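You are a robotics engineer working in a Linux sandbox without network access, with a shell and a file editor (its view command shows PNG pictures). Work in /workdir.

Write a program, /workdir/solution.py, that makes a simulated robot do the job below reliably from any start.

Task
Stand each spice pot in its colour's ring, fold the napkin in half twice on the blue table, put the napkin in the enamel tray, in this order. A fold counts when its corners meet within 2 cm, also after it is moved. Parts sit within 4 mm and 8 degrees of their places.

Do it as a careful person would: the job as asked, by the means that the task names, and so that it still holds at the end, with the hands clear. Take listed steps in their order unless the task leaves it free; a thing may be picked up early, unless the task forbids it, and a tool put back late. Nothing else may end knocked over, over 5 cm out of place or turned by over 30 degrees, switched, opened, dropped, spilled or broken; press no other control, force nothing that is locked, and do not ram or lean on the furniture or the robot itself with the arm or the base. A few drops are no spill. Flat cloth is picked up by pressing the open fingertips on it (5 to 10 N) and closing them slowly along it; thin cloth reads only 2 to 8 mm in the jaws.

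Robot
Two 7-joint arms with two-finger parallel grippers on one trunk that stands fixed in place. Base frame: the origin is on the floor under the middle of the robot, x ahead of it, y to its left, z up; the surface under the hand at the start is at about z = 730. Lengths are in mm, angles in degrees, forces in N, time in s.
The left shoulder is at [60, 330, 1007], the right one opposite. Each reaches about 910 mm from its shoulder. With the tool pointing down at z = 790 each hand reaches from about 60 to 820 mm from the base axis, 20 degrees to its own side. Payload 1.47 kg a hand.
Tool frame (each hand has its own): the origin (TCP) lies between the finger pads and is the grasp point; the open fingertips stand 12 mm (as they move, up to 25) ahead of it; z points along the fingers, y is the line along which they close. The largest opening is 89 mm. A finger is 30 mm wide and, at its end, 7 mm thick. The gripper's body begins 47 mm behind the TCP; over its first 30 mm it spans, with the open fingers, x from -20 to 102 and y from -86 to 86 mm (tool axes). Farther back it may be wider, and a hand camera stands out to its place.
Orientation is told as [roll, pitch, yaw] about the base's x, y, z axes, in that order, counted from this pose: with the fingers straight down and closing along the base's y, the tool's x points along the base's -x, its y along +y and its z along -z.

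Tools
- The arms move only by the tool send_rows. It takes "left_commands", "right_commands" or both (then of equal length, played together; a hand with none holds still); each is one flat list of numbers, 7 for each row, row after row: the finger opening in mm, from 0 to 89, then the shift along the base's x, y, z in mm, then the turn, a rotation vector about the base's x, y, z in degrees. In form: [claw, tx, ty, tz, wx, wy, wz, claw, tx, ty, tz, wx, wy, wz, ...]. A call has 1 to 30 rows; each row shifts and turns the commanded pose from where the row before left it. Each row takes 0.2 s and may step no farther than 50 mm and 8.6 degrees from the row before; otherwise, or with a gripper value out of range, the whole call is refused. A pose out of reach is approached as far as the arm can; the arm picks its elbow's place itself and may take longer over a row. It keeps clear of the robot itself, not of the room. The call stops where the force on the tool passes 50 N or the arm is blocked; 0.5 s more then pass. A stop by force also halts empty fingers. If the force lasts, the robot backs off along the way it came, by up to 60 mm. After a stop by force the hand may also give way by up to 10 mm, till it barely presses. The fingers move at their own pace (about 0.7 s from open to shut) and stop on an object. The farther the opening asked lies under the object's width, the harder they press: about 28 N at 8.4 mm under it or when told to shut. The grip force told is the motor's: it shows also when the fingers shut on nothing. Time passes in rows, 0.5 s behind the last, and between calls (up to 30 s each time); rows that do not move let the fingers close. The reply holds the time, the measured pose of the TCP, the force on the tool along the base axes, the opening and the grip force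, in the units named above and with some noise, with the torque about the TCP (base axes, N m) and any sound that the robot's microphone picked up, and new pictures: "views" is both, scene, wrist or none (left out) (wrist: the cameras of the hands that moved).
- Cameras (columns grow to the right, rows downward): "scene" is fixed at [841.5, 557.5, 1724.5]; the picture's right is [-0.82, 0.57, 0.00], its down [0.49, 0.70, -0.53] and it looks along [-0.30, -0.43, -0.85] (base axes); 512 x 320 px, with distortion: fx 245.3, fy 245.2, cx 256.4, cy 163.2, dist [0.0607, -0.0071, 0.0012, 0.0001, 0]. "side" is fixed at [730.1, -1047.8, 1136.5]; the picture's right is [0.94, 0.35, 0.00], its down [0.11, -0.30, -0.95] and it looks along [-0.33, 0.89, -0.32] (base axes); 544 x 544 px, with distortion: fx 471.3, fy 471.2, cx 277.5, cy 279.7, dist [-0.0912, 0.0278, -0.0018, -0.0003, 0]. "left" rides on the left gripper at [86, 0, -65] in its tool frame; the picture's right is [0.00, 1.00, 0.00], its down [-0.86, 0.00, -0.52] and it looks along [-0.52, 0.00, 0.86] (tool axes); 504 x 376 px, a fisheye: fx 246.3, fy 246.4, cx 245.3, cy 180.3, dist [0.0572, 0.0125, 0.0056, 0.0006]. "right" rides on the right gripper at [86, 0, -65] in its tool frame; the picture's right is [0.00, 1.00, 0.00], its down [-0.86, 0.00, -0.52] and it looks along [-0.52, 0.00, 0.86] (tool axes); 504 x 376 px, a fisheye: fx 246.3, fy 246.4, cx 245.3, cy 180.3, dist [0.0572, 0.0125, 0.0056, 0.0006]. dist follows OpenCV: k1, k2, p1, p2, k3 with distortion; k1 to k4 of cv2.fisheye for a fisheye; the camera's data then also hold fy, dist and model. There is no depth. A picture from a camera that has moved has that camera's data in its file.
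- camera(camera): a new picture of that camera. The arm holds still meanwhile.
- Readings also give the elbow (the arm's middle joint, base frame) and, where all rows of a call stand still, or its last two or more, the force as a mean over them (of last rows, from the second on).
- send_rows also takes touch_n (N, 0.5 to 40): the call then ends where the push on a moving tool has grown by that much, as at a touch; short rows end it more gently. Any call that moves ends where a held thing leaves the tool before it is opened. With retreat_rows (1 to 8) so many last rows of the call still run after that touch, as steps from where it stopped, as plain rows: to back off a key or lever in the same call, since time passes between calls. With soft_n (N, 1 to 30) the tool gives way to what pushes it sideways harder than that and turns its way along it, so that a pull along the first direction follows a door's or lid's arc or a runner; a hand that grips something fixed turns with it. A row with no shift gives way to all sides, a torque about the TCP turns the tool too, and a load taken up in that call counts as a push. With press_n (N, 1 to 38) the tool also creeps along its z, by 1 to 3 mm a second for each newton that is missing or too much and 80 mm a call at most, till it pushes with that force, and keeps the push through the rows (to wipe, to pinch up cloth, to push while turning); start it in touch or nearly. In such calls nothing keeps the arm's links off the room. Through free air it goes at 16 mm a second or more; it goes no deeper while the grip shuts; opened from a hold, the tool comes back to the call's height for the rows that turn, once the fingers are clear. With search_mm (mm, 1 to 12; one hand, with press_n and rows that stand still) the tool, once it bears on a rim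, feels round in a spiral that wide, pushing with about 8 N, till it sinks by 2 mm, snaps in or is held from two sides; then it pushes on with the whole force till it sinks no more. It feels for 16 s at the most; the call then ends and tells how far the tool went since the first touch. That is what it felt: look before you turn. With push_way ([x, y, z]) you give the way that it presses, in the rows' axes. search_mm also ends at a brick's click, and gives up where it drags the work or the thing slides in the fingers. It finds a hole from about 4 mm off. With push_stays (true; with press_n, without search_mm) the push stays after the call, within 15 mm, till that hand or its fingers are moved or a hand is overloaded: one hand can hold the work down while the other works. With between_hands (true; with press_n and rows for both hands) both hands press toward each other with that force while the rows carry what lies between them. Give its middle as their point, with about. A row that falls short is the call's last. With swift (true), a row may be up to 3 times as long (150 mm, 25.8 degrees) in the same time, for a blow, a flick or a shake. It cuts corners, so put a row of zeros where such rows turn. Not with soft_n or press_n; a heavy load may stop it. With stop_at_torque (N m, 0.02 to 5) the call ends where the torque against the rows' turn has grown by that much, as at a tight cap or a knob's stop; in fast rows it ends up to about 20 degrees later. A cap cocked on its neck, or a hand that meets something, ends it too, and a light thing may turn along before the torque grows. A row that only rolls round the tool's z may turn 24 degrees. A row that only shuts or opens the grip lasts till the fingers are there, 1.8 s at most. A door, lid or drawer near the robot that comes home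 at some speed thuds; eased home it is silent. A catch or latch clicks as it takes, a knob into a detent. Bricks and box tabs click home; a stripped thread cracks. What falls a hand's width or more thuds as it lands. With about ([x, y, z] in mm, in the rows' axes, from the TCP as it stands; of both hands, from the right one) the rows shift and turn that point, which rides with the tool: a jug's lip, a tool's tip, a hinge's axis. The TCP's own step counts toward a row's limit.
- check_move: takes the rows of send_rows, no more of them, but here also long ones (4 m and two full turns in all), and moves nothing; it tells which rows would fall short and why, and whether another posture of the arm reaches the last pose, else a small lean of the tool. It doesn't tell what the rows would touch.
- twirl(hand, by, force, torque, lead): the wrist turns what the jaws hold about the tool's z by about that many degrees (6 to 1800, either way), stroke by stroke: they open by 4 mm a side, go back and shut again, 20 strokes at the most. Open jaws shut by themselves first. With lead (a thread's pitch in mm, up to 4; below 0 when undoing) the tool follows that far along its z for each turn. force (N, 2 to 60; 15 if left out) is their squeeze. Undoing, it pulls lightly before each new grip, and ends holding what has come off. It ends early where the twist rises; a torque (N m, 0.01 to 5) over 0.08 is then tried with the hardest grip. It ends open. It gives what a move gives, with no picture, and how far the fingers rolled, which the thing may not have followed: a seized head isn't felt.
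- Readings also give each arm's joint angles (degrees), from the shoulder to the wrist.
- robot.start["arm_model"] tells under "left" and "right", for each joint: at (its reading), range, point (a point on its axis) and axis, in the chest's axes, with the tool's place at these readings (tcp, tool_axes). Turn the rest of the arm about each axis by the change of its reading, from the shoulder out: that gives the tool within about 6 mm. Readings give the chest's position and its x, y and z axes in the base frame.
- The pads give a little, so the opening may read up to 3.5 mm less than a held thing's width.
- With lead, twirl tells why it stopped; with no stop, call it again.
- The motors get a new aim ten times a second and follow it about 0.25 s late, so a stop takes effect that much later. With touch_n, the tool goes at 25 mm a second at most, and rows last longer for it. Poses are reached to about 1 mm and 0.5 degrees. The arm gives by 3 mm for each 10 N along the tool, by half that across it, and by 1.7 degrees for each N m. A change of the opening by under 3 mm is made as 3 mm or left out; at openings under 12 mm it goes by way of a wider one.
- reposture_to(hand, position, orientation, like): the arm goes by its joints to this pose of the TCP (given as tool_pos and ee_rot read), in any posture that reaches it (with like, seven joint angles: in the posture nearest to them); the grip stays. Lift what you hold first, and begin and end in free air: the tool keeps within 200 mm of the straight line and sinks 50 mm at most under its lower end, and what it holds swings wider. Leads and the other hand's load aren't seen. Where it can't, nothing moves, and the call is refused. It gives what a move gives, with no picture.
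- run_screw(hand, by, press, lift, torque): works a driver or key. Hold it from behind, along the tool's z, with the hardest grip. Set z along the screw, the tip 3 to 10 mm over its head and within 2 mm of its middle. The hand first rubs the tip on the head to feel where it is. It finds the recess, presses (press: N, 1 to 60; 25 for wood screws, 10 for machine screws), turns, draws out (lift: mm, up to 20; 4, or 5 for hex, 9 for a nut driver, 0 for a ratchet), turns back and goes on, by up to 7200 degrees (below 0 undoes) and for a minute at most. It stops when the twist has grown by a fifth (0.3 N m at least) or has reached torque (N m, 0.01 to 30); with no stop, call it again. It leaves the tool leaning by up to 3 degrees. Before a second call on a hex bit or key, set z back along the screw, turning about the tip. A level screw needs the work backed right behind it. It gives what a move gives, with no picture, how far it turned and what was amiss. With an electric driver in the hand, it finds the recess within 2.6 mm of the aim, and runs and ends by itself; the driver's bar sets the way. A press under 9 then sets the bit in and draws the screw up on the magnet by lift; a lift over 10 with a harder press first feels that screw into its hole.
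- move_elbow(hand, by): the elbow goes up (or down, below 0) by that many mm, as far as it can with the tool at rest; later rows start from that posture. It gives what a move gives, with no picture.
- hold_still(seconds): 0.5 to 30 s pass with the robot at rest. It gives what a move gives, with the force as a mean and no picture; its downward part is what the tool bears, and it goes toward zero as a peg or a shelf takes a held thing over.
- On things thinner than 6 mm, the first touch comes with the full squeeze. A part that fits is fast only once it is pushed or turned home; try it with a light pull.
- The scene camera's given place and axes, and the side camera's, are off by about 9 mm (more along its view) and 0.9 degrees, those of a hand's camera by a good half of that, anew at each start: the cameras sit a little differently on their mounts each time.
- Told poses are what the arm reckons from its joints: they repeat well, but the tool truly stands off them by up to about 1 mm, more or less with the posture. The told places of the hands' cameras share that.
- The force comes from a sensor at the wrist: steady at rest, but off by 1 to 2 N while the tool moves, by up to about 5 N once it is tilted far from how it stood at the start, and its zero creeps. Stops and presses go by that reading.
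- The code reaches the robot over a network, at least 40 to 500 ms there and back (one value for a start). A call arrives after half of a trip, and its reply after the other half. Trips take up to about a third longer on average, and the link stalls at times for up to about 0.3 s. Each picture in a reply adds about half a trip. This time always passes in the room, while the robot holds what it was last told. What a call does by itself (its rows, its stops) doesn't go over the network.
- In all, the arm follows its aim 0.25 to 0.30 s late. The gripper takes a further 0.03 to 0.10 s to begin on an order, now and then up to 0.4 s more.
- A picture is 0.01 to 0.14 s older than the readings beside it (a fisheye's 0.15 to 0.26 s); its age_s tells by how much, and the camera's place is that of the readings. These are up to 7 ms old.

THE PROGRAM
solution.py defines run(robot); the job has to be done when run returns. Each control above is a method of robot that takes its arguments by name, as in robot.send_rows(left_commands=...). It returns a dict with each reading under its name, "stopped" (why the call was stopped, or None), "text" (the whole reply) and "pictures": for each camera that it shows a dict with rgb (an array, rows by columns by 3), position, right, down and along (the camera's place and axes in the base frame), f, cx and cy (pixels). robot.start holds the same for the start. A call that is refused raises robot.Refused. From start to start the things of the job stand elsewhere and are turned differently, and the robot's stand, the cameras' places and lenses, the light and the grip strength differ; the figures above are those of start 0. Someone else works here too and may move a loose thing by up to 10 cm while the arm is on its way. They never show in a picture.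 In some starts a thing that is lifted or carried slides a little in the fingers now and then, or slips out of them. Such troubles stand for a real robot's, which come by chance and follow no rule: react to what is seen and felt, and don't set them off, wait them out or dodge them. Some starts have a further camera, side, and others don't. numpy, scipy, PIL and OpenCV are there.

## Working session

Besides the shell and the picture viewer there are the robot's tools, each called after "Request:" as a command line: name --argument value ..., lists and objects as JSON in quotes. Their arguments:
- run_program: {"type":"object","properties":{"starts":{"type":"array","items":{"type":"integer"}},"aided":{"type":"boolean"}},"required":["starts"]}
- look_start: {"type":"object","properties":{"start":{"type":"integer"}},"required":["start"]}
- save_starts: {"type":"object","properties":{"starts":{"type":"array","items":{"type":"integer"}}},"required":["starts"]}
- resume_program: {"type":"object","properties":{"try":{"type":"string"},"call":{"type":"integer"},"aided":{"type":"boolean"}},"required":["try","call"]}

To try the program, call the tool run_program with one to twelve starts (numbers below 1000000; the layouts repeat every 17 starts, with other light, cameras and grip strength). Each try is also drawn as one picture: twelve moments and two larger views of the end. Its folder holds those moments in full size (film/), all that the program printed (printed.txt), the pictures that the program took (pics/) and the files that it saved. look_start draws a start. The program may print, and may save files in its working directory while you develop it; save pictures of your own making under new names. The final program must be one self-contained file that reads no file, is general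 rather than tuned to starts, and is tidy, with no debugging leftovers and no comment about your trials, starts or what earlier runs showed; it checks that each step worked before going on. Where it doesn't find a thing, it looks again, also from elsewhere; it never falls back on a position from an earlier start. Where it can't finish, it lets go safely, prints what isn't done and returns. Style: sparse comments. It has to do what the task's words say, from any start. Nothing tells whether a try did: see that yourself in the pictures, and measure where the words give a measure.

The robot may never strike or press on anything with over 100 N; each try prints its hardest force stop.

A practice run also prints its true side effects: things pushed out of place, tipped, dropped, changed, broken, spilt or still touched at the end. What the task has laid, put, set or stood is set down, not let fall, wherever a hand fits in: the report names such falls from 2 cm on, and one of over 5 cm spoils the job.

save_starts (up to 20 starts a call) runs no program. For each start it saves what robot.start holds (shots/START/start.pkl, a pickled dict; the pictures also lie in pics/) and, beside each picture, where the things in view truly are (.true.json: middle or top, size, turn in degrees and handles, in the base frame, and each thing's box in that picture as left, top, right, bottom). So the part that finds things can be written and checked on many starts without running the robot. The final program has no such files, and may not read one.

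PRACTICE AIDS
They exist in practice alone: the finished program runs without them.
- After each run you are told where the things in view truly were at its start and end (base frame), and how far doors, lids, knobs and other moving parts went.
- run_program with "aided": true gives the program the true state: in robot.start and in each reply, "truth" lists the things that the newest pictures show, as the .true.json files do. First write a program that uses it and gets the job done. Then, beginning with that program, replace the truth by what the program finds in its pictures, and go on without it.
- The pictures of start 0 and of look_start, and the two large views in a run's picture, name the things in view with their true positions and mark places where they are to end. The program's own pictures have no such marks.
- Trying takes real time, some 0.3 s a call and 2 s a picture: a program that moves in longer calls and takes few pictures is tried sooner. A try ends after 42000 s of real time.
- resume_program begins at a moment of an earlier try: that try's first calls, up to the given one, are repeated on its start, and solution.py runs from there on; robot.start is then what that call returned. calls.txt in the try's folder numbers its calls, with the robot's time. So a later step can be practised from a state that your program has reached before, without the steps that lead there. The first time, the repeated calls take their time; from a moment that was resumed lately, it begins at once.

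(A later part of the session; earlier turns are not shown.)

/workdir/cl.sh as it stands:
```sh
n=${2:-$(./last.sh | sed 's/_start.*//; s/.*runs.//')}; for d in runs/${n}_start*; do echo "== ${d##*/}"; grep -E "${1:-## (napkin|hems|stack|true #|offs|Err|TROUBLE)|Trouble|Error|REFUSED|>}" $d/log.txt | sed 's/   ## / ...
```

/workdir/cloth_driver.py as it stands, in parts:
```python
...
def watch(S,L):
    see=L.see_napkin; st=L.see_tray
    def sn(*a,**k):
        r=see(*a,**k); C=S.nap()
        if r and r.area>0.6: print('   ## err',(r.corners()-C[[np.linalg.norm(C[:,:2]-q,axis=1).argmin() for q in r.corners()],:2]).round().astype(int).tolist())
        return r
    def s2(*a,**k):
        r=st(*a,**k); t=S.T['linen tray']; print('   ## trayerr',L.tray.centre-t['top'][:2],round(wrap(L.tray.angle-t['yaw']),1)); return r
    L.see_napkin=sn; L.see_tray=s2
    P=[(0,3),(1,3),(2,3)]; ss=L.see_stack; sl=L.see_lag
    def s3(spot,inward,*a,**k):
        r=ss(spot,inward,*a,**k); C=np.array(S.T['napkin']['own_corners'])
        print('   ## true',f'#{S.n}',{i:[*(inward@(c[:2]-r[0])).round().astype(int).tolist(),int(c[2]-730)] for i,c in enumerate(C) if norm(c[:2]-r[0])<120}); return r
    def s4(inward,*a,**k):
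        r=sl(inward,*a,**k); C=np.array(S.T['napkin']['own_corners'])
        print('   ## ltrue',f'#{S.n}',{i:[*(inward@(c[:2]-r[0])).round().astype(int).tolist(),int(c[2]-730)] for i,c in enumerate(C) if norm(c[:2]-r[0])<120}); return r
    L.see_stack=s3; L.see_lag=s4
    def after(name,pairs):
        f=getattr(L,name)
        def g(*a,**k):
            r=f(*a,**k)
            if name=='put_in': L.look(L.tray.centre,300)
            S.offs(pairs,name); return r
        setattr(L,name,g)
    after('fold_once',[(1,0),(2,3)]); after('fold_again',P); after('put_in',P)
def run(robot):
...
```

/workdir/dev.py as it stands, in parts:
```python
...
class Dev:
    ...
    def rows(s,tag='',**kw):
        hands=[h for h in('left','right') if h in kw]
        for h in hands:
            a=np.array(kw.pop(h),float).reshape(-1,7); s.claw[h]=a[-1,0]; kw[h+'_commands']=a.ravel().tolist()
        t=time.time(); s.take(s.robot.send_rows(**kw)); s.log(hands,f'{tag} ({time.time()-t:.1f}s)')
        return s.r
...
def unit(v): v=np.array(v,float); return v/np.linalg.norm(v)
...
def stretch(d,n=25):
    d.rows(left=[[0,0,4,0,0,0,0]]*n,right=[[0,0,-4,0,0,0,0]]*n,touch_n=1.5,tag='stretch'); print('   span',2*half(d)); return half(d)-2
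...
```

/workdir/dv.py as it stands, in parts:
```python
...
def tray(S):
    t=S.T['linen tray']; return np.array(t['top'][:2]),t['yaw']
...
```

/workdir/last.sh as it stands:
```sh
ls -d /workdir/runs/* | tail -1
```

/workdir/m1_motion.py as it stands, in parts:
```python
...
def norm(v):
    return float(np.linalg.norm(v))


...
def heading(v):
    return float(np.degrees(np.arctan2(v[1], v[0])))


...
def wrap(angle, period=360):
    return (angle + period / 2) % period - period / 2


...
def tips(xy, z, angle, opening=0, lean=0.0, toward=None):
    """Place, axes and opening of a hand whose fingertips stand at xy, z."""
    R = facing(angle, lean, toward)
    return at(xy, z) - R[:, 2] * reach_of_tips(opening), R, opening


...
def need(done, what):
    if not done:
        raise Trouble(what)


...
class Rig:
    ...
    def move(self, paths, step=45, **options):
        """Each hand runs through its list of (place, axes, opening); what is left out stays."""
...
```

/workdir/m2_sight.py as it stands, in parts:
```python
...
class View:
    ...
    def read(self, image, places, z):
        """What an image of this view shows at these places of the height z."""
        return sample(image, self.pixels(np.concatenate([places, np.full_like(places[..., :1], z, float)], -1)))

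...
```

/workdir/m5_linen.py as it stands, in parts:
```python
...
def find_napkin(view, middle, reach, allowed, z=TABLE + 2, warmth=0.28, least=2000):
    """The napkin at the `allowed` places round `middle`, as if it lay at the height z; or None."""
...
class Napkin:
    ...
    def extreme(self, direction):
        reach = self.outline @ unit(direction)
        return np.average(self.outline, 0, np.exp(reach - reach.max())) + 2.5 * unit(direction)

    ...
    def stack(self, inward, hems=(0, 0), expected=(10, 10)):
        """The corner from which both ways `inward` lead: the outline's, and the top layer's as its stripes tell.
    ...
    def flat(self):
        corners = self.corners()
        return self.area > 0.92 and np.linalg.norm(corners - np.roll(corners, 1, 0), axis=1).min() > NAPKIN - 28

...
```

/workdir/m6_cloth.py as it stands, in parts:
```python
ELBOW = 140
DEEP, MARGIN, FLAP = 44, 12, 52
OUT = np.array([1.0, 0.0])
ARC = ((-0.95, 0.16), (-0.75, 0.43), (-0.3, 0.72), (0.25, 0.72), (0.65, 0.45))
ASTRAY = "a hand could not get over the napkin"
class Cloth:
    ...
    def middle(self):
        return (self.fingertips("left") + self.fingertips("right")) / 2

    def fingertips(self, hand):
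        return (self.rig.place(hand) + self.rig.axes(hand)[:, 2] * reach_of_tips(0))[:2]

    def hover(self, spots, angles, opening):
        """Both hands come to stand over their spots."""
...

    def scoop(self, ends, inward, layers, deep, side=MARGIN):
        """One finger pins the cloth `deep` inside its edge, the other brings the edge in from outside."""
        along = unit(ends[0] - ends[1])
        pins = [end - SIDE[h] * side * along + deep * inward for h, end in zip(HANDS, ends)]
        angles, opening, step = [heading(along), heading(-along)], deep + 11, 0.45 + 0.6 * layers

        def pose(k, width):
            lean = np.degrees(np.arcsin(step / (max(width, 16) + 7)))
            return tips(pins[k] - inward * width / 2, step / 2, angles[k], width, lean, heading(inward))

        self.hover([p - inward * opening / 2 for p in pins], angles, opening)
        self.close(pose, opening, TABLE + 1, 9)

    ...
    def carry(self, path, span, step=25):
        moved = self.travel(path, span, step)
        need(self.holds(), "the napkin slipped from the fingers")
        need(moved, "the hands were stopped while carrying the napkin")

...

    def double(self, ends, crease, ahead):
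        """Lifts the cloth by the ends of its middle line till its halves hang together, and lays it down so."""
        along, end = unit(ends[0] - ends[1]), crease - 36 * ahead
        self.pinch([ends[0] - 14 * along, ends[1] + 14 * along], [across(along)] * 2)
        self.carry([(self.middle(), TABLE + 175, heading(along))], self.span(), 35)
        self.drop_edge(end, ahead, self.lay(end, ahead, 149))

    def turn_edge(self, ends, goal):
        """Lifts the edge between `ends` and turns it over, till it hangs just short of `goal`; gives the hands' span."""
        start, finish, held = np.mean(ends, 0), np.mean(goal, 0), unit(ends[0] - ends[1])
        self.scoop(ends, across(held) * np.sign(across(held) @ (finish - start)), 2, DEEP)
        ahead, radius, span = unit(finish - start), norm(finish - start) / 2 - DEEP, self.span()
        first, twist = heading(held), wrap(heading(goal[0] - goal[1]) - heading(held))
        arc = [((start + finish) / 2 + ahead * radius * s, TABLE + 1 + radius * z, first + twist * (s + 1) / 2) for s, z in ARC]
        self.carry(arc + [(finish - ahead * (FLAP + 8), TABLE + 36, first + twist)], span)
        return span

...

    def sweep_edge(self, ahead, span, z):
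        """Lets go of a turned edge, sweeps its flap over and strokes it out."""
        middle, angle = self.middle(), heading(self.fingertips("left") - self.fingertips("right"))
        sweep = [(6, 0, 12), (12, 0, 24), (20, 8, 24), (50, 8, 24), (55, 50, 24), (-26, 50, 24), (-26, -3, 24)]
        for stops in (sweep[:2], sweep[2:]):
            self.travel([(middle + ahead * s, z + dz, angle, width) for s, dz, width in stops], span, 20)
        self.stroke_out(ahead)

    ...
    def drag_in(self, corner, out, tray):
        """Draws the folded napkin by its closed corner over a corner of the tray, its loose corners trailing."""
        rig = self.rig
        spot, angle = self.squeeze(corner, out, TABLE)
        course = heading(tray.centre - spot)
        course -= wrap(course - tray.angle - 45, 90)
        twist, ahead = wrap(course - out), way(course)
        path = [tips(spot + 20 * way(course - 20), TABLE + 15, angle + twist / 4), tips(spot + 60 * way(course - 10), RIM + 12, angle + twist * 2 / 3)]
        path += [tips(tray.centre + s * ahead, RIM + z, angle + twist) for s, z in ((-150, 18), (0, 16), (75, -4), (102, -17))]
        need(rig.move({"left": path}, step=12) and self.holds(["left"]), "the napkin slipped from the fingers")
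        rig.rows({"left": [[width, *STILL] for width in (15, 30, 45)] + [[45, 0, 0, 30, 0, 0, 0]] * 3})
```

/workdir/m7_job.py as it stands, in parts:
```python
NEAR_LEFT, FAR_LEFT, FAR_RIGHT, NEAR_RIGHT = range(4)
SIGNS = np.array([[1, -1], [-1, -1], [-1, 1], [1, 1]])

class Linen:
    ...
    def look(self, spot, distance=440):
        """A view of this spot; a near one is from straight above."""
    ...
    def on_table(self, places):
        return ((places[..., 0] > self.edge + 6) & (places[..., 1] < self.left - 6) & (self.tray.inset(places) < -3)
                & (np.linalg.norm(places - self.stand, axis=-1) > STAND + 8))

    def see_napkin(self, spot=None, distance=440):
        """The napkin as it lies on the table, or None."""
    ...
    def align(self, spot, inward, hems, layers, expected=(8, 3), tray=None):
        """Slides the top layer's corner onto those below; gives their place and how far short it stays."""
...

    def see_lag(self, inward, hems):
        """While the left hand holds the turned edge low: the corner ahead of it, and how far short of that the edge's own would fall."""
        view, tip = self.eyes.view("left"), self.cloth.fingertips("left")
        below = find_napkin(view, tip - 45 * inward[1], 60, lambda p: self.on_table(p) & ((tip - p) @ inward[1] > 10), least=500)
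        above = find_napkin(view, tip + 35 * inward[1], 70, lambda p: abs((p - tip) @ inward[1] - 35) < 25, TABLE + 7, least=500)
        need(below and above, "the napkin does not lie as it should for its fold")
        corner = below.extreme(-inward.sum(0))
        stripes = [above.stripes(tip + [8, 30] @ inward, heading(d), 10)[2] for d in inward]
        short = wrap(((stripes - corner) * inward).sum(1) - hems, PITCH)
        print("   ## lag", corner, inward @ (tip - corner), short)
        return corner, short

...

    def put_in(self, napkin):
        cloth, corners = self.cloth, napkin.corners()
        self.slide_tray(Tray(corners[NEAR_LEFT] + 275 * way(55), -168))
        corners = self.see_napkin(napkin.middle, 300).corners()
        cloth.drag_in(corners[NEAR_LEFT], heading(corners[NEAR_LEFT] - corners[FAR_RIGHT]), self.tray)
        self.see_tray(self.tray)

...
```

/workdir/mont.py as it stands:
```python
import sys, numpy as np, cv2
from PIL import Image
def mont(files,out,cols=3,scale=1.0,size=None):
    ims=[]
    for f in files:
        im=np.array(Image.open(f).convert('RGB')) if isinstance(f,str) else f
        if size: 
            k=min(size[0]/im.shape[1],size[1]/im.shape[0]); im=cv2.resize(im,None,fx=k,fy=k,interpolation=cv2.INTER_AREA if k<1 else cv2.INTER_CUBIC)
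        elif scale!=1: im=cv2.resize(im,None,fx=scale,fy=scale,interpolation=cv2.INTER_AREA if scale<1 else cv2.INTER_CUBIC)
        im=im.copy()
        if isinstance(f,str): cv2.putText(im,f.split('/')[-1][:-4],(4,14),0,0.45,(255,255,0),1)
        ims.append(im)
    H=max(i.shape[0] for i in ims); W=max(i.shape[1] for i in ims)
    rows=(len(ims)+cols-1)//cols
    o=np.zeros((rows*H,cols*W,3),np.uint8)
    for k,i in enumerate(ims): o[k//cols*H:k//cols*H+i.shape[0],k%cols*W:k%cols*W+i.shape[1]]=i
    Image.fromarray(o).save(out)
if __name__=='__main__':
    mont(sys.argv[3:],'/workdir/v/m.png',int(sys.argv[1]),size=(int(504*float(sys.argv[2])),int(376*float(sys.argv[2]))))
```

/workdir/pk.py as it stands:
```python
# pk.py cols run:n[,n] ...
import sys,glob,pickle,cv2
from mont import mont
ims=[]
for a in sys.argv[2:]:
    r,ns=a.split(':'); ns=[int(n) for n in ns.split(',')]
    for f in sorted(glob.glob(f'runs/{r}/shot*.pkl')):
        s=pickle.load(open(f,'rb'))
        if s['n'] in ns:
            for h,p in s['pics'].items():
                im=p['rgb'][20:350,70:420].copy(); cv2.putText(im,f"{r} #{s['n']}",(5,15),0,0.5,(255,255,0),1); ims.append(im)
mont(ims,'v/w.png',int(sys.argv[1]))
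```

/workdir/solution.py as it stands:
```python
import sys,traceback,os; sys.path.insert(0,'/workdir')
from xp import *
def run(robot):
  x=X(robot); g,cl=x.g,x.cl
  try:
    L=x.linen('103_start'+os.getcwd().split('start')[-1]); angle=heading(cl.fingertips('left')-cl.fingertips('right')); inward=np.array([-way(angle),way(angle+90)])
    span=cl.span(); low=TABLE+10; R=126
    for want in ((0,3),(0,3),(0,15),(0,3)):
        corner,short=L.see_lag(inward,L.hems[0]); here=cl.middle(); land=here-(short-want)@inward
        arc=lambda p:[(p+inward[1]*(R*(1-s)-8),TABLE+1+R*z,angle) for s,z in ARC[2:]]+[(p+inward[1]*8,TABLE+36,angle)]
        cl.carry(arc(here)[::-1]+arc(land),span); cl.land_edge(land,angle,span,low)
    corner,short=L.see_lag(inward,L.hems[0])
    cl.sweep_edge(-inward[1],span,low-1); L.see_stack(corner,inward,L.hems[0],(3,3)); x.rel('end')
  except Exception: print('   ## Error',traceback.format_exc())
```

View /workdir/v/w.png

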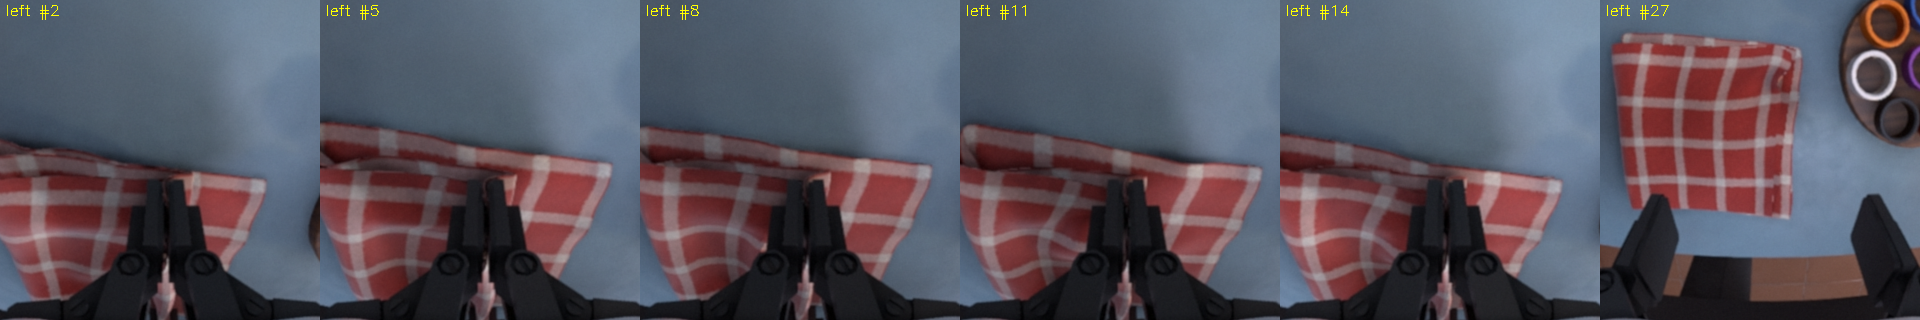

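```bash
cd /workdir && python3 - <<'E'
s=open('m6_cloth.py').read()
i=s.index('    def turn_edge'); j=s.index('    def sweep_edge')
s=s[:i]+'''    def arc(self, landing, angle):
        """The way of a turned edge from its highest point down to `landing`."""
        return [(landing + s * way(angle + 90), TABLE + z, angle) for s, z in DESCENT]

    def raise_edge(self, ends):
        """Takes the left edge, which lies between `ends`, and begins to turn it over; gives the hands' span."""
        angle = heading(ends[0] - ends[1])
        self.scoop(ends, way(angle - 90))
        start, span = self.middle(), self.span()
        self.carry([(start + s * way(angle - 90), TABLE + z, angle) for s, z in ((8, 21), (33, 55))], span)
        return span

'''+s[j:]
s=s.replace("ARC = ((-0.95, 0.16), (-0.75, 0.43), (-0.3, 0.72), (0.25, 0.72), (0.65, 0.45))","DESCENT = ((156, 92), (86, 92), (36, 58), (8, 36), (0, 28), (0, 19), (0, 11))")
s=s.replace("DEEP, MARGIN, FLAP = 44, 12, 52","DEEP, MARGIN, FLAP = 44, 12, 55")
s=s.replace('''    def scoop(self, ends, inward, layers, deep, side=MARGIN):
        """One finger pins the cloth `deep` inside its edge, the other brings the edge in from outside."""''','''    def scoop(self, ends, inward):
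        """One finger pins the doubled cloth inside its edge, the other brings both layers' edges in from outside."""''')
s=s.replace("end - SIDE[h] * side * along + deep * inward","end - SIDE[h] * MARGIN * along + DEEP * inward").replace("deep + 11, 0.45 + 0.6 * layers","DEEP + 11, 1.65")
s=s.replace('''    def sweep_edge(self, ahead, span, z):''','''    def sweep_edge(self, ahead, span):''').replace("(middle + ahead * s, z + dz, angle, width)","(middle + ahead * s, TABLE + 9 + dz, angle, width)")
i=s.index('    def double')
s=s[:i]+'''    def stretch(self, ends, inward, shifts):
        """Presses the ends of an edge flat and draws them along the table by `shifts`."""
        rig, along = self.rig, unit(ends[0] - ends[1])
        spots = [end - SIDE[h] * 14 * along + 21 * inward for h, end in zip(HANDS, ends)]
        angles = [heading(along), heading(-along)]
        self.hover(spots, angles, 24)
        need(rig.move({h: [tips(s, TABLE + z, a, 24) for z in (40, 6)] for h, s, a in zip(HANDS, spots, angles)}), ASTRAY)
        rig.rows({h: [[24, *STILL]] * 5 for h in HANDS}, press_n=7)
        rig.rows({h: [[24, *(shift / 6), 0, 0, 0, 0]] * 6 + [[24, *STILL]] * 8 for h, shift in zip(HANDS, shifts)}, press_n=9)
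        rig.rows({h: [[24, 0, 0, dz, 0, 0, 0] for dz in (10, 40, 40)] for h in HANDS})

'''+s[i:]
s=s.replace("(75, -4), (102, -17)","(70, -4), (95, -17)")
open('m6_cloth.py','w').write(s)

s=open('m7_job.py').read()
i=s.index('    def see_lag')
s=s[:i]+'''    def see_lag(self, inward):
        """While the hands hold the turned edge low: how far short of the corner ahead its own would fall; or None."""
        view, tip = self.eyes.view("left"), self.cloth.fingertips("left")
        below = find_napkin(view, tip - 55 * inward[1], 70, lambda p: self.on_table(p) & ((tip - p) @ inward[1] > 10), least=300)
        above = find_napkin(view, tip + 35 * inward[1], 70, lambda p: abs((p - tip) @ inward[1] - 35) < 25, TABLE + 7, least=500)
        if not (below and above):
            return None
        corner = below.extreme(-inward.sum(0))
        stripes = [above.stripes(tip + [8, 30] @ inward, heading(d), 10)[2] for d in inward]
        expected = inward @ (tip - corner) - [MARGIN - 4, FLAP]
        short = expected + wrap(((stripes - corner) * inward).sum(1) - self.hems[NEAR_LEFT] - expected, PITCH)
        print("   ## lag", inward @ (tip - corner), short); self.lag_corner = corner  ##
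        return short

    def square_up(self, napkin):
        """Stretches the near and far edges to their full length, one straight behind the other."""
        for ends, sign in (([NEAR_LEFT, NEAR_RIGHT], 1), ([FAR_LEFT, FAR_RIGHT], -1)):
            corners = napkin.corners()
            ahead, along = self.inward(corners, NEAR_RIGHT)
            places = corners @ along
            shifts = (places.max() + places.min()) / 2 + np.array([1, -1]) * (NAPKIN / 2 + 1) - places[ends]
            print("   ## shifts", shifts)
            if np.abs(shifts).max() > 8:
                self.cloth.stretch(corners[ends], sign * ahead, np.outer(shifts, along))
                napkin = self.see_napkin()
                need(napkin and napkin.flat(), "the napkin does not lie flat")
        return napkin

    def fold_once(self, napkin):
        napkin = self.square_up(napkin)
        corners, even = napkin.corners(), NAPKIN % PITCH / 2
        hems = np.array([inward @ (top - corner) for k in range(4) for inward in [self.inward(corners, k)] for corner, top, _ in [napkin.stack(inward)]])
        self.hems = even + SIGNS * (SIGNS * (hems - even)).mean(0)
        print("   ## hems", self.hems[0])
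        self.cloth.double([corners[:2].mean(0), corners[2:].mean(0)], self.centre - [140, 0], -OUT)
        napkin = self.see_napkin(self.centre - [55, 0], 360)
        corners = napkin.corners()
        for k in (FAR_LEFT, FAR_RIGHT):
            self.align(corners[k], self.inward(corners, k), self.hems[k], 2, (3, 6))
        return napkin

    def fold_again(self, napkin):
        cloth, corners = self.cloth, napkin.corners()
        inward = self.inward(corners, FAR_RIGHT)
        span, angle = cloth.raise_edge(corners[FAR_LEFT] + np.outer([0, 166], inward[0])), heading(-inward[0])
        landing, back = corners[FAR_RIGHT] + [MARGIN + span / 2, FLAP + 5] @ inward, []
        for _ in range(4):
            cloth.carry(back + cloth.arc(landing, angle), span)
            short = self.see_lag(inward)
            if short is None or np.abs(short - AIM).max() < 4.5:
                break
            landing, back = landing - 0.9 * (short - AIM) @ inward, cloth.arc(landing, angle)[3::-1]
        cloth.sweep_edge(-inward[1], span)
        napkin = self.see_napkin(landing + 30 * inward[1], 300)
        corners = napkin.corners()
        self.align(corners[FAR_RIGHT], self.inward(corners, FAR_RIGHT), self.hems[NEAR_LEFT], 4, (3, 3))
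        return napkin

'''+s[s.index('    def put_in'):]
s=s.replace("SIGNS = np.array","AIM = np.array([-1, 4])\nSIGNS = np.array")
open('m7_job.py','w').write(s)

s=open('cloth_driver.py').read()
s=s.replace('''        print('   ## ltrue',f'#{S.n}',{i:[*(inward@(c[:2]-r[0])).round().astype(int).tolist(),int(c[2]-730)] for i,c in enumerate(C) if norm(c[:2]-r[0])<120}); return r''','''        print('   ## ltrue',f'#{S.n}',None if r is None else {i:[*(inward@(c[:2]-L.lag_corner)).round().astype(int).tolist(),int(c[2]-730)] for i,c in enumerate(C)}); return r''')
s=s.replace("            if name=='put_in': L.look(L.tray.centre,300)\n","").replace("after('fold_once',[(1,0),(2,3)]);","after('spread',[(1,0),(2,3)]); after('square_up',[(1,0),(2,3)]); after('fold_once',[(1,0),(2,3)]);")
open('cloth_driver.py','w').write(s)
E
cp cloth_driver.py solution.py
```

```text
(no output)
```

Request:
run_program --starts '[2,4,5,6,8,11]' --aided true

```text
start 2: the program ran to its end; ended at 431 s after 223 calls; force stops 0; side effects: none; picture: runs/111_start2/film.png
truly, at the start (base frame, mm): spice stand middle [514.0, -298.0, 743.0], turned 176.0 degrees; salt pot middle [367.0, -503.0, 758.0], turned -76.0 degrees; pepper pot middle [532.0, -655.0, 758.0], turned 164.0 degrees; chilli pot middle [541.0, -731.0, 758.0], turned -15.0 degrees; turmeric pot middle [614.0, -700.0, 758.0], turned -127.0 degrees; coriander pot middle [454.0, -649.0, 758.0], turned 37.0 degrees; cumin pot middle [535.0, -518.0, 758.0], turned -99.0 degrees; ginger pot middle [603.0, -558.0, 758.0], turned 146.0 degrees; cloves pot middle [541.0, -454.0, 758.0], turned 142.0 degrees; napkin middle [522.0, 131.0, 749.0], its own corners [[462.0, 237.0, 735.0], [395.0, 40.0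, 735.0], [561.0, 4.0, 735.0], [635.0, 212.0, 735.0]], 39% lying open; blue table top [640.0, -155.0, 730.0], turned -90.0 degrees; linen tray top [524.0, 129.0, 734.0], turned -102.0 degrees; enamel tray middle [524.0, 129.0, 742.0], turned -102.0 degrees; yellow t-shirt middle [730.0, -147.0, 763.0], its own corners (two of the hem, then the upper outer ends) [[677.0, -226.0, 732.0], [657.0, -51.0, 735.0], [725.0, -80.0, 731.0], [733.0, -169.0, 731.0]], the middle of its top edge [747.0, -83.0, 732.0], 18% lying open; folded teal t-shirt middle [778.0, -462.0, 761.0], turned -89.0 degrees; folded teal t-shirt middle [789.0, -469.0, 740.0], turned -91.0 degrees
truly, at the end (base frame, mm): spice stand middle [514.0, -298.0, 743.0], turned 176.0 degrees; salt pot middle [367.0, -503.0, 758.0], turned -76.0 degrees; pepper pot middle [532.0, -655.0, 758.0], turned 164.0 degrees; chilli pot middle [541.0, -731.0, 758.0], turned -15.0 degrees; turmeric pot middle [614.0, -700.0, 758.0], turned -127.0 degrees; coriander pot middle [454.0, -649.0, 758.0], turned 37.0 degrees; cumin pot middle [535.0, -518.0, 758.0], turned -99.0 degrees; ginger pot middle [603.0, -558.0, 758.0], turned 146.0 degrees; cloves pot middle [541.0, -454.0, 758.0], turned 142.0 degrees; napkin middle [516.0, 131.0, 739.0], its own corners [[576.0, 39.0, 738.0], [573.0, 30.0, 737.0], [571.0, 31.0, 736.0], [572.0, 32.0, 735.0]], 25% lying open; blue table top [640.0, -155.0, 730.0], turned -90.0 degrees; linen tray top [523.0, 128.0, 734.0], turned -102.0 degrees; enamel tray middle [523.0, 128.0, 742.0], turned -102.0 degrees; yellow t-shirt middle [730.0, -147.0, 763.0], its own corners (two of the hem, then the upper outer ends) [[677.0, -226.0, 732.0], [657.0, -51.0, 735.0], [725.0, -80.0,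 731.0], [733.0, -169.0, 731.0]], the middle of its top edge [747.0, -83.0, 732.0], 18% lying open

start 4: the program ran to its end; ended at 476 s after 227 calls; force stops 0; side effects: none; picture: runs/111_start4/film.png
truly, at the start (base frame, mm): spice stand middle [520.0, -180.0, 743.0], turned -102.0 degrees; salt pot middle [390.0, -400.0, 758.0], turned -60.0 degrees; pepper pot middle [666.0, -608.0, 758.0], turned 136.0 degrees; chilli pot middle [706.0, -662.0, 758.0], turned -178.0 degrees; turmeric pot middle [277.0, -411.0, 758.0], turned 178.0 degrees; coriander pot middle [477.0, -438.0, 758.0], turned -130.0 degrees; cumin pot middle [597.0, -519.0, 758.0], turned 158.0 degrees; ginger pot middle [571.0, -632.0, 758.0], turned -41.0 degrees; cloves pot middle [288.0, -592.0, 758.0], turned 51.0 degrees; napkin middle [491.0, 373.0, 749.0], its own corners [[404.0, 459.0, 735.0], [394.0, 251.0, 735.0], [563.0, 262.0, 735.0], [578.0, 482.0, 735.0]], 39% lying open; blue table top [640.0, -55.0, 730.0], turned -90.0 degrees; linen tray top [493.0, 372.0, 734.0], turned -86.0 degrees; yellow t-shirt middle [730.0, -47.0, 763.0], its own corners (two of the hem, then the upper outer ends) [[677.0, -126.0, 732.0], [657.0, 49.0, 735.0], [725.0, 20.0, 731.0], [733.0, -69.0, 731.0]], the middle of its top edge [747.0, 17.0, 732.0], 18% lying open; folded teal t-shirt middle [778.0, -362.0, 761.0], turned -89.0 degrees; folded teal t-shirt middle [789.0, -369.0, 740.0], turned -91.0 degrees; enamel tray middle [493.0, 372.0, 742.0], turned -86.0 degrees
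truly, at the end (base frame, mm): spice stand middle [520.0, -180.0, 743.0], turned -102.0 degrees; salt pot middle [390.0, -400.0, 758.0], turned -60.0 degrees; pepper pot middle [666.0, -608.0, 758.0], turned 136.0 degrees; chilli pot middle [706.0, -662.0, 758.0], turned -178.0 degrees; turmeric pot middle [277.0, -411.0, 758.0], turned 178.0 degrees; coriander pot middle [477.0, -438.0, 758.0], turned -130.0 degrees; cumin pot middle [597.0, -519.0, 758.0], turned 158.0 degrees; ginger pot middle [571.0, -632.0, 758.0], turned -41.0 degrees; cloves pot middle [288.0, -592.0, 758.0], turned 51.0 degrees; napkin middle [495.0, 381.0, 739.0], its own corners [[592.0, 343.0, 737.0], [582.0, 326.0, 747.0], [582.0, 293.0, 742.0], [585.0, 301.0, 735.0]], 28% lying open; blue table top [640.0, -55.0, 730.0], turned -90.0 degrees; linen tray top [492.0, 372.0, 734.0], turned -87.0 degrees; enamel tray middle [492.0, 372.0, 742.0], turned -87.0 degrees
truly, parts that move: door lever turns from 0 (shut) to 40 (open) degrees: -0 at the start, -0 to -0 on the way, -0 at the end

start 5: the program ran to its end; ended at 104 s after 62 calls; force stops 0; side effects: napkin is still touched; picture: runs/111_start5/film.png
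truly, at the start (base frame, mm): spice stand middle [548.0, -306.0, 743.0], turned -89.0 degrees; salt pot middle [447.0, -472.0, 758.0], turned 93.0 degrees; pepper pot middle [526.0, -462.0, 758.0], turned -37.0 degrees; chilli pot middle [431.0, -278.0, 758.0], turned -115.0 degrees; turmeric pot middle [618.0, -467.0, 758.0], turned 65.0 degrees; coriander pot middle [743.0, -465.0, 758.0], turned -32.0 degrees; cumin pot middle [463.0, -546.0, 758.0], turned -77.0 degrees; ginger pot middle [567.0, -519.0, 758.0], turned -179.0 degrees; cloves pot middle [350.0, -302.0, 758.0], turned 116.0 degrees; napkin middle [679.0, 411.0, 749.0], its own corners [[565.0, 458.0, 735.0], [634.0, 261.0, 735.0], [787.0, 335.0, 735.0], [718.0, 545.0, 735.0]], 39% lying open; blue table top [640.0, 45.0, 730.0], turned -90.0 degrees; linen tray top [681.0, 411.0, 734.0], turned -64.0 degrees; folded teal t-shirt middle [778.0, -262.0, 761.0], turned -89.0 degrees; folded teal t-shirt middle [789.0, -269.0, 740.0], turned -91.0 degrees
truly, at the end (base frame, mm): spice stand middle [548.0, -306.0, 743.0], turned -89.0 degrees; salt pot middle [447.0, -472.0, 758.0], turned 93.0 degrees; pepper pot middle [526.0, -462.0, 758.0], turned -37.0 degrees; chilli pot middle [431.0, -278.0, 758.0], turned -115.0 degrees; turmeric pot middle [618.0, -467.0, 758.0], turned 65.0 degrees; coriander pot middle [743.0, -465.0, 758.0], turned -32.0 degrees; cumin pot middle [463.0, -546.0, 758.0], turned -77.0 degrees; ginger pot middle [567.0, -519.0, 758.0], turned -179.0 degrees; cloves pot middle [350.0, -302.0, 758.0], turned 116.0 degrees; napkin middle [352.0, 382.0, 748.0], its own corners [[465.0, 476.0, 735.0], [250.0, 482.0, 735.0], [269.0, 306.0, 735.0], [449.0, 271.0, 735.0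]], 41% lying open; blue table top [640.0, 45.0, 730.0], turned -90.0 degrees; linen tray top [350.0, 383.0, 734.0], turned 180.0 degrees; enamel tray middle [350.0, 383.0, 742.0], turned 180.0 degrees

start 6: the program ran to its end; ended at 102 s after 60 calls; force stops 0; side effects: napkin is still touched; picture: runs/111_start6/film.png
truly, at the start (base frame, mm): spice stand middle [494.0, -321.0, 743.0], turned 5.0 degrees; salt pot middle [272.0, -456.0, 758.0], turned -80.0 degrees; pepper pot middle [495.0, -532.0, 758.0], turned 64.0 degrees; chilli pot middle [408.0, -513.0, 758.0], turned 58.0 degrees; turmeric pot middle [505.0, -459.0, 758.0], turned 19.0 degrees; coriander pot middle [735.0, -555.0, 758.0], turned 35.0 degrees; cumin pot middle [642.0, -549.0, 758.0], turned -63.0 degrees; ginger pot middle [464.0, -597.0, 758.0], turned 33.0 degrees; cloves pot middle [565.0, -655.0, 758.0], turned 108.0 degrees; napkin middle [565.0, 315.0, 749.0], its own corners [[544.0, 436.0, 735.0], [416.0, 271.0, 735.0], [561.0, 183.0, 735.0], [699.0, 355.0, 735.0]], 39% lying open; blue table top [640.0, -55.0, 730.0], turned -90.0 degrees; linen tray top [566.0, 313.0, 734.0], turned -121.0 degrees; enamel tray middle [566.0, 313.0, 742.0], turned -121.0 degrees
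truly, at the end (base frame, mm): spice stand middle [494.0, -321.0, 743.0], turned 5.0 degrees; salt pot middle [272.0, -456.0, 758.0], turned -80.0 degrees; pepper pot middle [495.0, -532.0, 758.0], turned 64.0 degrees; chilli pot middle [408.0, -513.0, 758.0], turned 58.0 degrees; turmeric pot middle [505.0, -459.0, 758.0], turned 19.0 degrees; coriander pot middle [735.0, -555.0, 758.0], turned 35.0 degrees; cumin pot middle [642.0, -549.0, 758.0], turned -63.0 degrees; ginger pot middle [464.0, -597.0, 758.0], turned 33.0 degrees; cloves pot middle [565.0, -655.0, 758.0], turned 108.0 degrees; napkin middle [347.0, 381.0, 748.0], its own corners [[459.0, 476.0, 735.0], [243.0, 480.0, 735.0], [263.0, 302.0, 734.0], [445.0, 271.0, 735.0]], 42% lying open; blue table top [640.0, -55.0, 730.0], turned -90.0 degrees; linen tray top [345.0, 382.0, 734.0], turned -180.0 degrees; enamel tray middle [345.0, 382.0, 742.0], turned -180.0 degrees
truly, parts that move: door lever turns from 0 (shut) to 40 (open) degrees: -0 at the start, -0 to -0 on the way, -0 at the end

start 8: the program ran to its end; ended at 381 s after 208 calls; force stops 0; side effects: none; picture: runs/111_start8/film.png
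truly, at the start (base frame, mm): spice stand middle [463.0, -309.0, 743.0], turned 7.0 degrees; salt pot middle [652.0, -610.0, 758.0], turned -149.0 degrees; pepper pot middle [482.0, -529.0, 758.0], turned -37.0 degrees; chilli pot middle [557.0, -586.0, 758.0], turned 148.0 degrees; turmeric pot middle [560.0, -439.0, 758.0], turned -60.0 degrees; coriander pot middle [583.0, -658.0, 758.0], turned 180.0 degrees; cumin pot middle [417.0, -495.0, 758.0], turned -132.0 degrees; ginger pot middle [371.0, -621.0, 758.0], turned 168.0 degrees; cloves pot middle [270.0, -444.0, 758.0], turned 153.0 degrees; napkin middle [588.0, 308.0, 749.0], its own corners [[506.0, 398.0, 735.0], [484.0, 191.0, 735.0], [654.0, 193.0, 735.0], [681.0, 412.0, 735.0]], 39% lying open; blue table top [640.0, -105.0, 730.0], turned -90.0 degrees; linen tray top [590.0, 306.0, 734.0], turned -89.0 degrees; yellow t-shirt middle [730.0, -97.0, 763.0], its own corners (two of the hem, then the upper outer ends) [[677.0, -176.0, 732.0], [657.0, -1.0, 735.0], [725.0, -30.0, 731.0], [733.0, -119.0, 731.0]], the middle of its top edge [747.0, -33.0, 732.0], 18% lying open; inner sleeve middle [470.0, -815.0, 767.0], turned 0.0 degrees; enamel tray middle [590.0, 306.0, 742.0], turned -89.0 degrees
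truly, at the end (base frame, mm): spice stand middle [463.0, -309.0, 743.0], turned 7.0 degrees; salt pot middle [652.0, -610.0, 758.0], turned -149.0 degrees; pepper pot middle [482.0, -529.0, 758.0], turned -37.0 degrees; chilli pot middle [557.0, -586.0, 758.0], turned 148.0 degrees; turmeric pot middle [560.0, -439.0, 758.0], turned -60.0 degrees; coriander pot middle [583.0, -658.0, 758.0], turned 180.0 degrees; cumin pot middle [417.0, -495.0, 758.0], turned -132.0 degrees; ginger pot middle [371.0, -621.0, 758.0], turned 168.0 degrees; cloves pot middle [270.0, -444.0, 758.0], turned 153.0 degrees; napkin middle [590.0, 306.0, 739.0], its own corners [[678.0, 235.0, 737.0], [671.0, 222.0, 742.0], [667.0, 223.0, 740.0], [670.0, 229.0, 735.0]], 26% lying open; blue table top [640.0, -105.0, 730.0], turned -90.0 degrees; linen tray top [591.0, 307.0, 734.0], turned -89.0 degrees; enamel tray middle [591.0, 307.0, 742.0], turned -89.0 degrees
truly, parts that move: door lever turns from 0 (shut) to 40 (open) degrees: -0 at the start, -0 to -0 on the way, -0 at the end

start 11: the program ran to its end; ended at 443 s after 215 calls; force stops 0; side effects: none; picture: runs/111_start11/film.png
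truly, at the start (base frame, mm): spice stand middle [595.0, -375.0, 743.0], turned -90.0 degrees; salt pot middle [752.0, -620.0, 758.0], turned -123.0 degrees; pepper pot middle [365.0, -244.0, 758.0], turned -104.0 degrees; chilli pot middle [606.0, -520.0, 758.0], turned 17.0 degrees; turmeric pot middle [734.0, -553.0, 758.0], turned 53.0 degrees; coriander pot middle [649.0, -611.0, 758.0], turned 162.0 degrees; cumin pot middle [360.0, -448.0, 758.0], turned 61.0 degrees; ginger pot middle [509.0, -485.0, 758.0], turned 86.0 degrees; cloves pot middle [585.0, -646.0, 758.0], turned 98.0 degrees; napkin middle [527.0, 268.0, 749.0], its own corners [[471.0, 377.0, 735.0], [397.0, 182.0, 735.0], [561.0, 140.0, 735.0], [643.0, 345.0, 735.0]], 39% lying open; blue table top [690.0, -55.0, 730.0], turned -90.0 degrees; linen tray top [529.0, 266.0, 734.0], turned -104.0 degrees; inner sleeve middle [520.0, -765.0, 767.0], turned 0.0 degrees; flame spreader middle [505.0, -860.0, 743.0], turned 0.0 degrees; enamel tray middle [529.0, 266.0, 742.0], turned -104.0 degrees
truly, at the end (base frame, mm): spice stand middle [595.0, -375.0, 743.0], turned -90.0 degrees; salt pot middle [752.0, -620.0, 758.0], turned -123.0 degrees; pepper pot middle [365.0, -244.0, 758.0], turned -104.0 degrees; chilli pot middle [606.0, -520.0, 758.0], turned 17.0 degrees; turmeric pot middle [734.0, -553.0, 758.0], turned 53.0 degrees; coriander pot middle [649.0, -611.0, 758.0], turned 162.0 degrees; cumin pot middle [360.0, -448.0, 758.0], turned 61.0 degrees; ginger pot middle [509.0, -485.0, 758.0], turned 86.0 degrees; cloves pot middle [585.0, -646.0, 758.0], turned 98.0 degrees; napkin middle [528.0, 268.0, 739.0], its own corners [[600.0, 180.0, 738.0], [594.0, 173.0, 735.0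], [585.0, 170.0, 735.0], [588.0, 173.0, 735.0]], 26% lying open; blue table top [690.0, -55.0, 730.0], turned -90.0 degrees; linen tray top [529.0, 265.0, 734.0], turned -104.0 degrees; enamel tray middle [529.0, 265.0, 742.0], turned -104.0 degrees; yellow t-shirt middle [780.0, -47.0, 763.0], its own corners (two of the hem, then the upper outer ends) [[727.0, -126.0, 732.0], [707.0, 49.0, 735.0], [775.0, 20.0, 731.0], [783.0, -69.0, 731.0]], the middle of its top edge [797.0, 17.0, 732.0], 18% lying open
truly, parts that move: door lever turns from 0 (shut) to 40 (open) degrees: -0 at the start, -0 to -0 on the way, -0 at the end
```

```bash
cd /workdir; ./cl.sh "## (offs|shifts|lag|Err)|Trouble|Error|REFUSED|>"
```

```text
== 111_start11
offs spread #103 [[314,2,0],[330,12,0]] max 466
shifts [ 4.1 -4.1]
shifts [ 6.1 -11.2]
offs square_up #117 [[319,4,0],[335,3,0]] max 470
offs fold_once #146 [[12,-4,-3],[2,-3,0]] max 339
lag [14.4 43.7] [11.1 0.7]
lag [ 4.1 42.8] [0.9 1.3]
offs fold_again #174 [[11,4,2],[12,-1,0],[2,-5,1]] max 13
offs put_in #203 [[13,-9,3],[3,-6,1],[-4,1,0]] max 20
offs home #215 [[12,7,3],[6,0,0],[-3,-3,0]] max 18
== 111_start2
offs spread #111 [[328,-22,0],[331,1,11]] max 473
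shifts [ 1.6 -1.6]
shifts [14.7 -4.8]
offs square_up #125 [[332,-10,0],[336,-1,3]] max 479
offs fold_once #154 [[6,-17,1],[6,-1,4]] max 343
lag [ 4.7 57.1] [-0.2 18.7]
lag [ 2.6 42.8] [-5.1 3.6]
offs fold_again #182 [[9,-2,2],[7,-6,1],[4,-3,1]] max 9
offs put_in #211 [[9,-2,3],[-1,-2,2],[-1,-1,1]] max 10
offs home #223 [[4,7,3],[1,-2,2],[-1,-1,1]] max 10
== 111_start4
offs spread #117 [[329,-13,0],[326,1,9]] max 471
shifts [ 3.3 -3.3]
shifts [11.9 -4.6]
offs square_up #131 [[332,-5,0],[331,-1,4]] max 476
offs fold_once #160 [[6,-14,1],[1,-5,4]] max 346
lag [ 8.4 56.5] [-4. 6.2]
offs fold_again #186 [[21,48,0],[10,21,11],[0,-7,4]] max 59
offs put_in #215 [[45,0,2],[24,7,12],[-8,2,6]] max 53
offs home #227 [[7,42,2],[-3,25,12],[-3,-8,7]] max 51
== 111_start5
Error Traceback (most recent call last):
spy.Trouble: a pinch caught no cloth
== 111_start6
Error Traceback (most recent call last):
spy.Trouble: a pinch caught no cloth
== 111_start8
27 reposture_to REFUSED it found no way there; nothing moved
offs spread #96 [[329,-16,0],[327,-2,12]] max 471
shifts [ 1. -1.]
shifts [ 9.5 -1.5]
offs square_up #110 [[332,-9,0],[332,-3,6]] max 476
offs fold_once #139 [[6,-15,0],[3,-4,6]] max 346
lag [-1.8 52.3] [-7.3 4.9]
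lag [-1. 52.4] [-4.2 2.9]
offs fold_again #167 [[9,1,3],[4,-7,5],[1,-6,4]] max 11
offs put_in #196 [[8,-8,2],[-7,-3,6],[-6,1,4]] max 17
offs home #208 [[8,6,2],[1,-7,7],[-3,-6,5]] max 17
```

```bash
cd /workdir && for s in 2 8; do awk '{for(i=3;i<=4;i++) if($i ~ /^[0-9]+s$/) t+=$i} END{print t}' runs/111_start$s/log.txt; done; ls -l --time-style=full-iso runs/110_start12/log.txt runs/111_start*/log.txt | awk '{print $7,$9}'; for s in 5 6 8; do grep -A9 "in tray" runs/111_start$s/log.txt | grep -E "in tray|press|^6[0-2] " | cut -c1-190; done; grep -A22 "## lag" runs/111_start4/log.txt | grep -vE "camera|repo" | cut -c1-190 | head -12; python3 pk.py 4 111_start6:53 111_start4:170,182,186
```

```text
1057
967
08:33:30.744596591 runs/110_start12/log.txt
08:54:08.225329548 runs/111_start11/log.txt
08:53:30.017331264 runs/111_start2/log.txt
08:54:07.185329594 runs/111_start4/log.txt
08:39:09.265369919 runs/111_start5/log.txt
08:38:16.825372274 runs/111_start6/log.txt
08:51:56.437335466 runs/111_start8/log.txt
   ## in tray [[107.0, 112.0], [122.0, -101.0]]
60 send press_n=9 9s t94  |l [274 477 760] y-91 F[-1  1  6] gap42.5 g1 T[-50 130 -20] |r [270 300 760] y89 F[-1  0  7] gap42.9 g1 T[-90 180 -10]
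61 send press_n=9 70s t102  |l [276 477 760] y-91 F[0 1 7] gap0.0 g2 T[-10 -30 -10] |r [272 301 762] y89 F[ 0 -1 10] gap3.5 g28 T[110 -40 -20]
62 send  17s t104  |l [274 476 763] y-91 F[ 0  0 -1] gap0.0 g0 |r [271 299 763] y89 F[0 0 3] gap2.4 g28
   ## in tray [[106.0, 112.0], [122.0, -98.0]]
58 send press_n=9 7s t91  |l [268 475 759] y-90 F[-1  0  7] gap42.6 g1 T[-40 180   0] |r [266 301 760] y89 F[-1 -1  8] gap42.9 g2 T[-20 300  10]
59 send press_n=9 48s t100  |l [269 475 760] y-90 F[-1 -1 10] gap0.0 g23 T[60  0  0] |r [267 301 760] y90 F[1 0 8] gap6.8 g8 T[-10 150   0]
60 send  11s t102  |l [268 474 763] y-90 F[0 0 0] gap0.0 g23 |r [266 299 762] y90 F[1 0 2] gap2.3 g28
   ## in tray [[107.0, 114.0], [122.0, -102.0]]
57 send press_n=9 11s t87  |l [268 459 759] y-90 F[-1  1  7] gap42.3 g1 T[-60 160 -10] |r [266 280 760] y90 F[-1 -1  8] gap42.3 g1 T[-10 150  20]
58 send press_n=9 59s t96  |l [269 459 760] y-90 F[ 0 -1 10] gap2.1 g28 T[-30  30   0] |r [267 281 761] y90 F[ 0 -1 10] gap2.4 g12 T[-50  20   0]
60 send  6s t99  |l [268 458 840] y-90 F[0 0 0] gap2.1 g28 |r [268 277 838] y90 F[0 0 0] gap2.1 g11
61 send  12s t101  |l [ 298  343 1086] y-90 F[0 0 0] gap2.1 g28 |r [ 298  114 1086] y90 F[ 0  0 -1] gap2.1 g12
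   ## lag [ 8.4 56.5] [-4.   6.2]
   ## ltrue #171 {0: [2, 57, 11], 1: [0, 57, 14], 2: [-1, 0, 5], 3: [-1, 6, 1]}
172 send  8s t355  |l [430 -22 765] y-178 F[0 0 0] gap23.5 g0 |r [290 -25 765] y1 F[0 0 0] gap24.1 g0
173 send  8s t359  |l [430  15 762] y-179 F[0 0 0] gap23.5 g0 |r [290  13 762] y1 F[0 0 0] gap24.1 g0
174 send press_n=8 9s t361  |l [431  14 758] y-179 F[-1  2  8] gap23.5 g0 T[ 10  50 -30] |r [291  14 757] y1 F[-1 -3 10] gap24.4 g1 T[ -30 -100  -30]
175 send press_n=8 26s t365  |l [432 -12 748] y-179 F[0 2 8] gap79.2 g3 T[280  10 -10] |r [292 -11 747] y1 F[0 1 8] gap79.5 g3 T[180 -90  30]
176 send  6s t367 stopped in row 3 (left hand): the held thing left the tool;  |l [431 -12 822] y-179 F[0 0 0] gap78.1 g0 |r [290 -14 820] y1 F[0 0 0] gap77.6 g0
177 send  1s t368  |r [290 -14 881] y1 F[0 0 0] gap77.6 g0
179 send  1s t375  |l [432 -11 880] y-179 F[0 0 0] gap78.1 g0
180 send  1s t376  |l [431 -12 880] y-179 F[0 0 0] gap87.9 g0
181 send  1s t378  |l [431 -11 890] y-179 F[0 0 0] gap87.9 g0
   ## napkin 0.29 True [[279, 106], [443, 122], [439, -73], [273, -73]]
```

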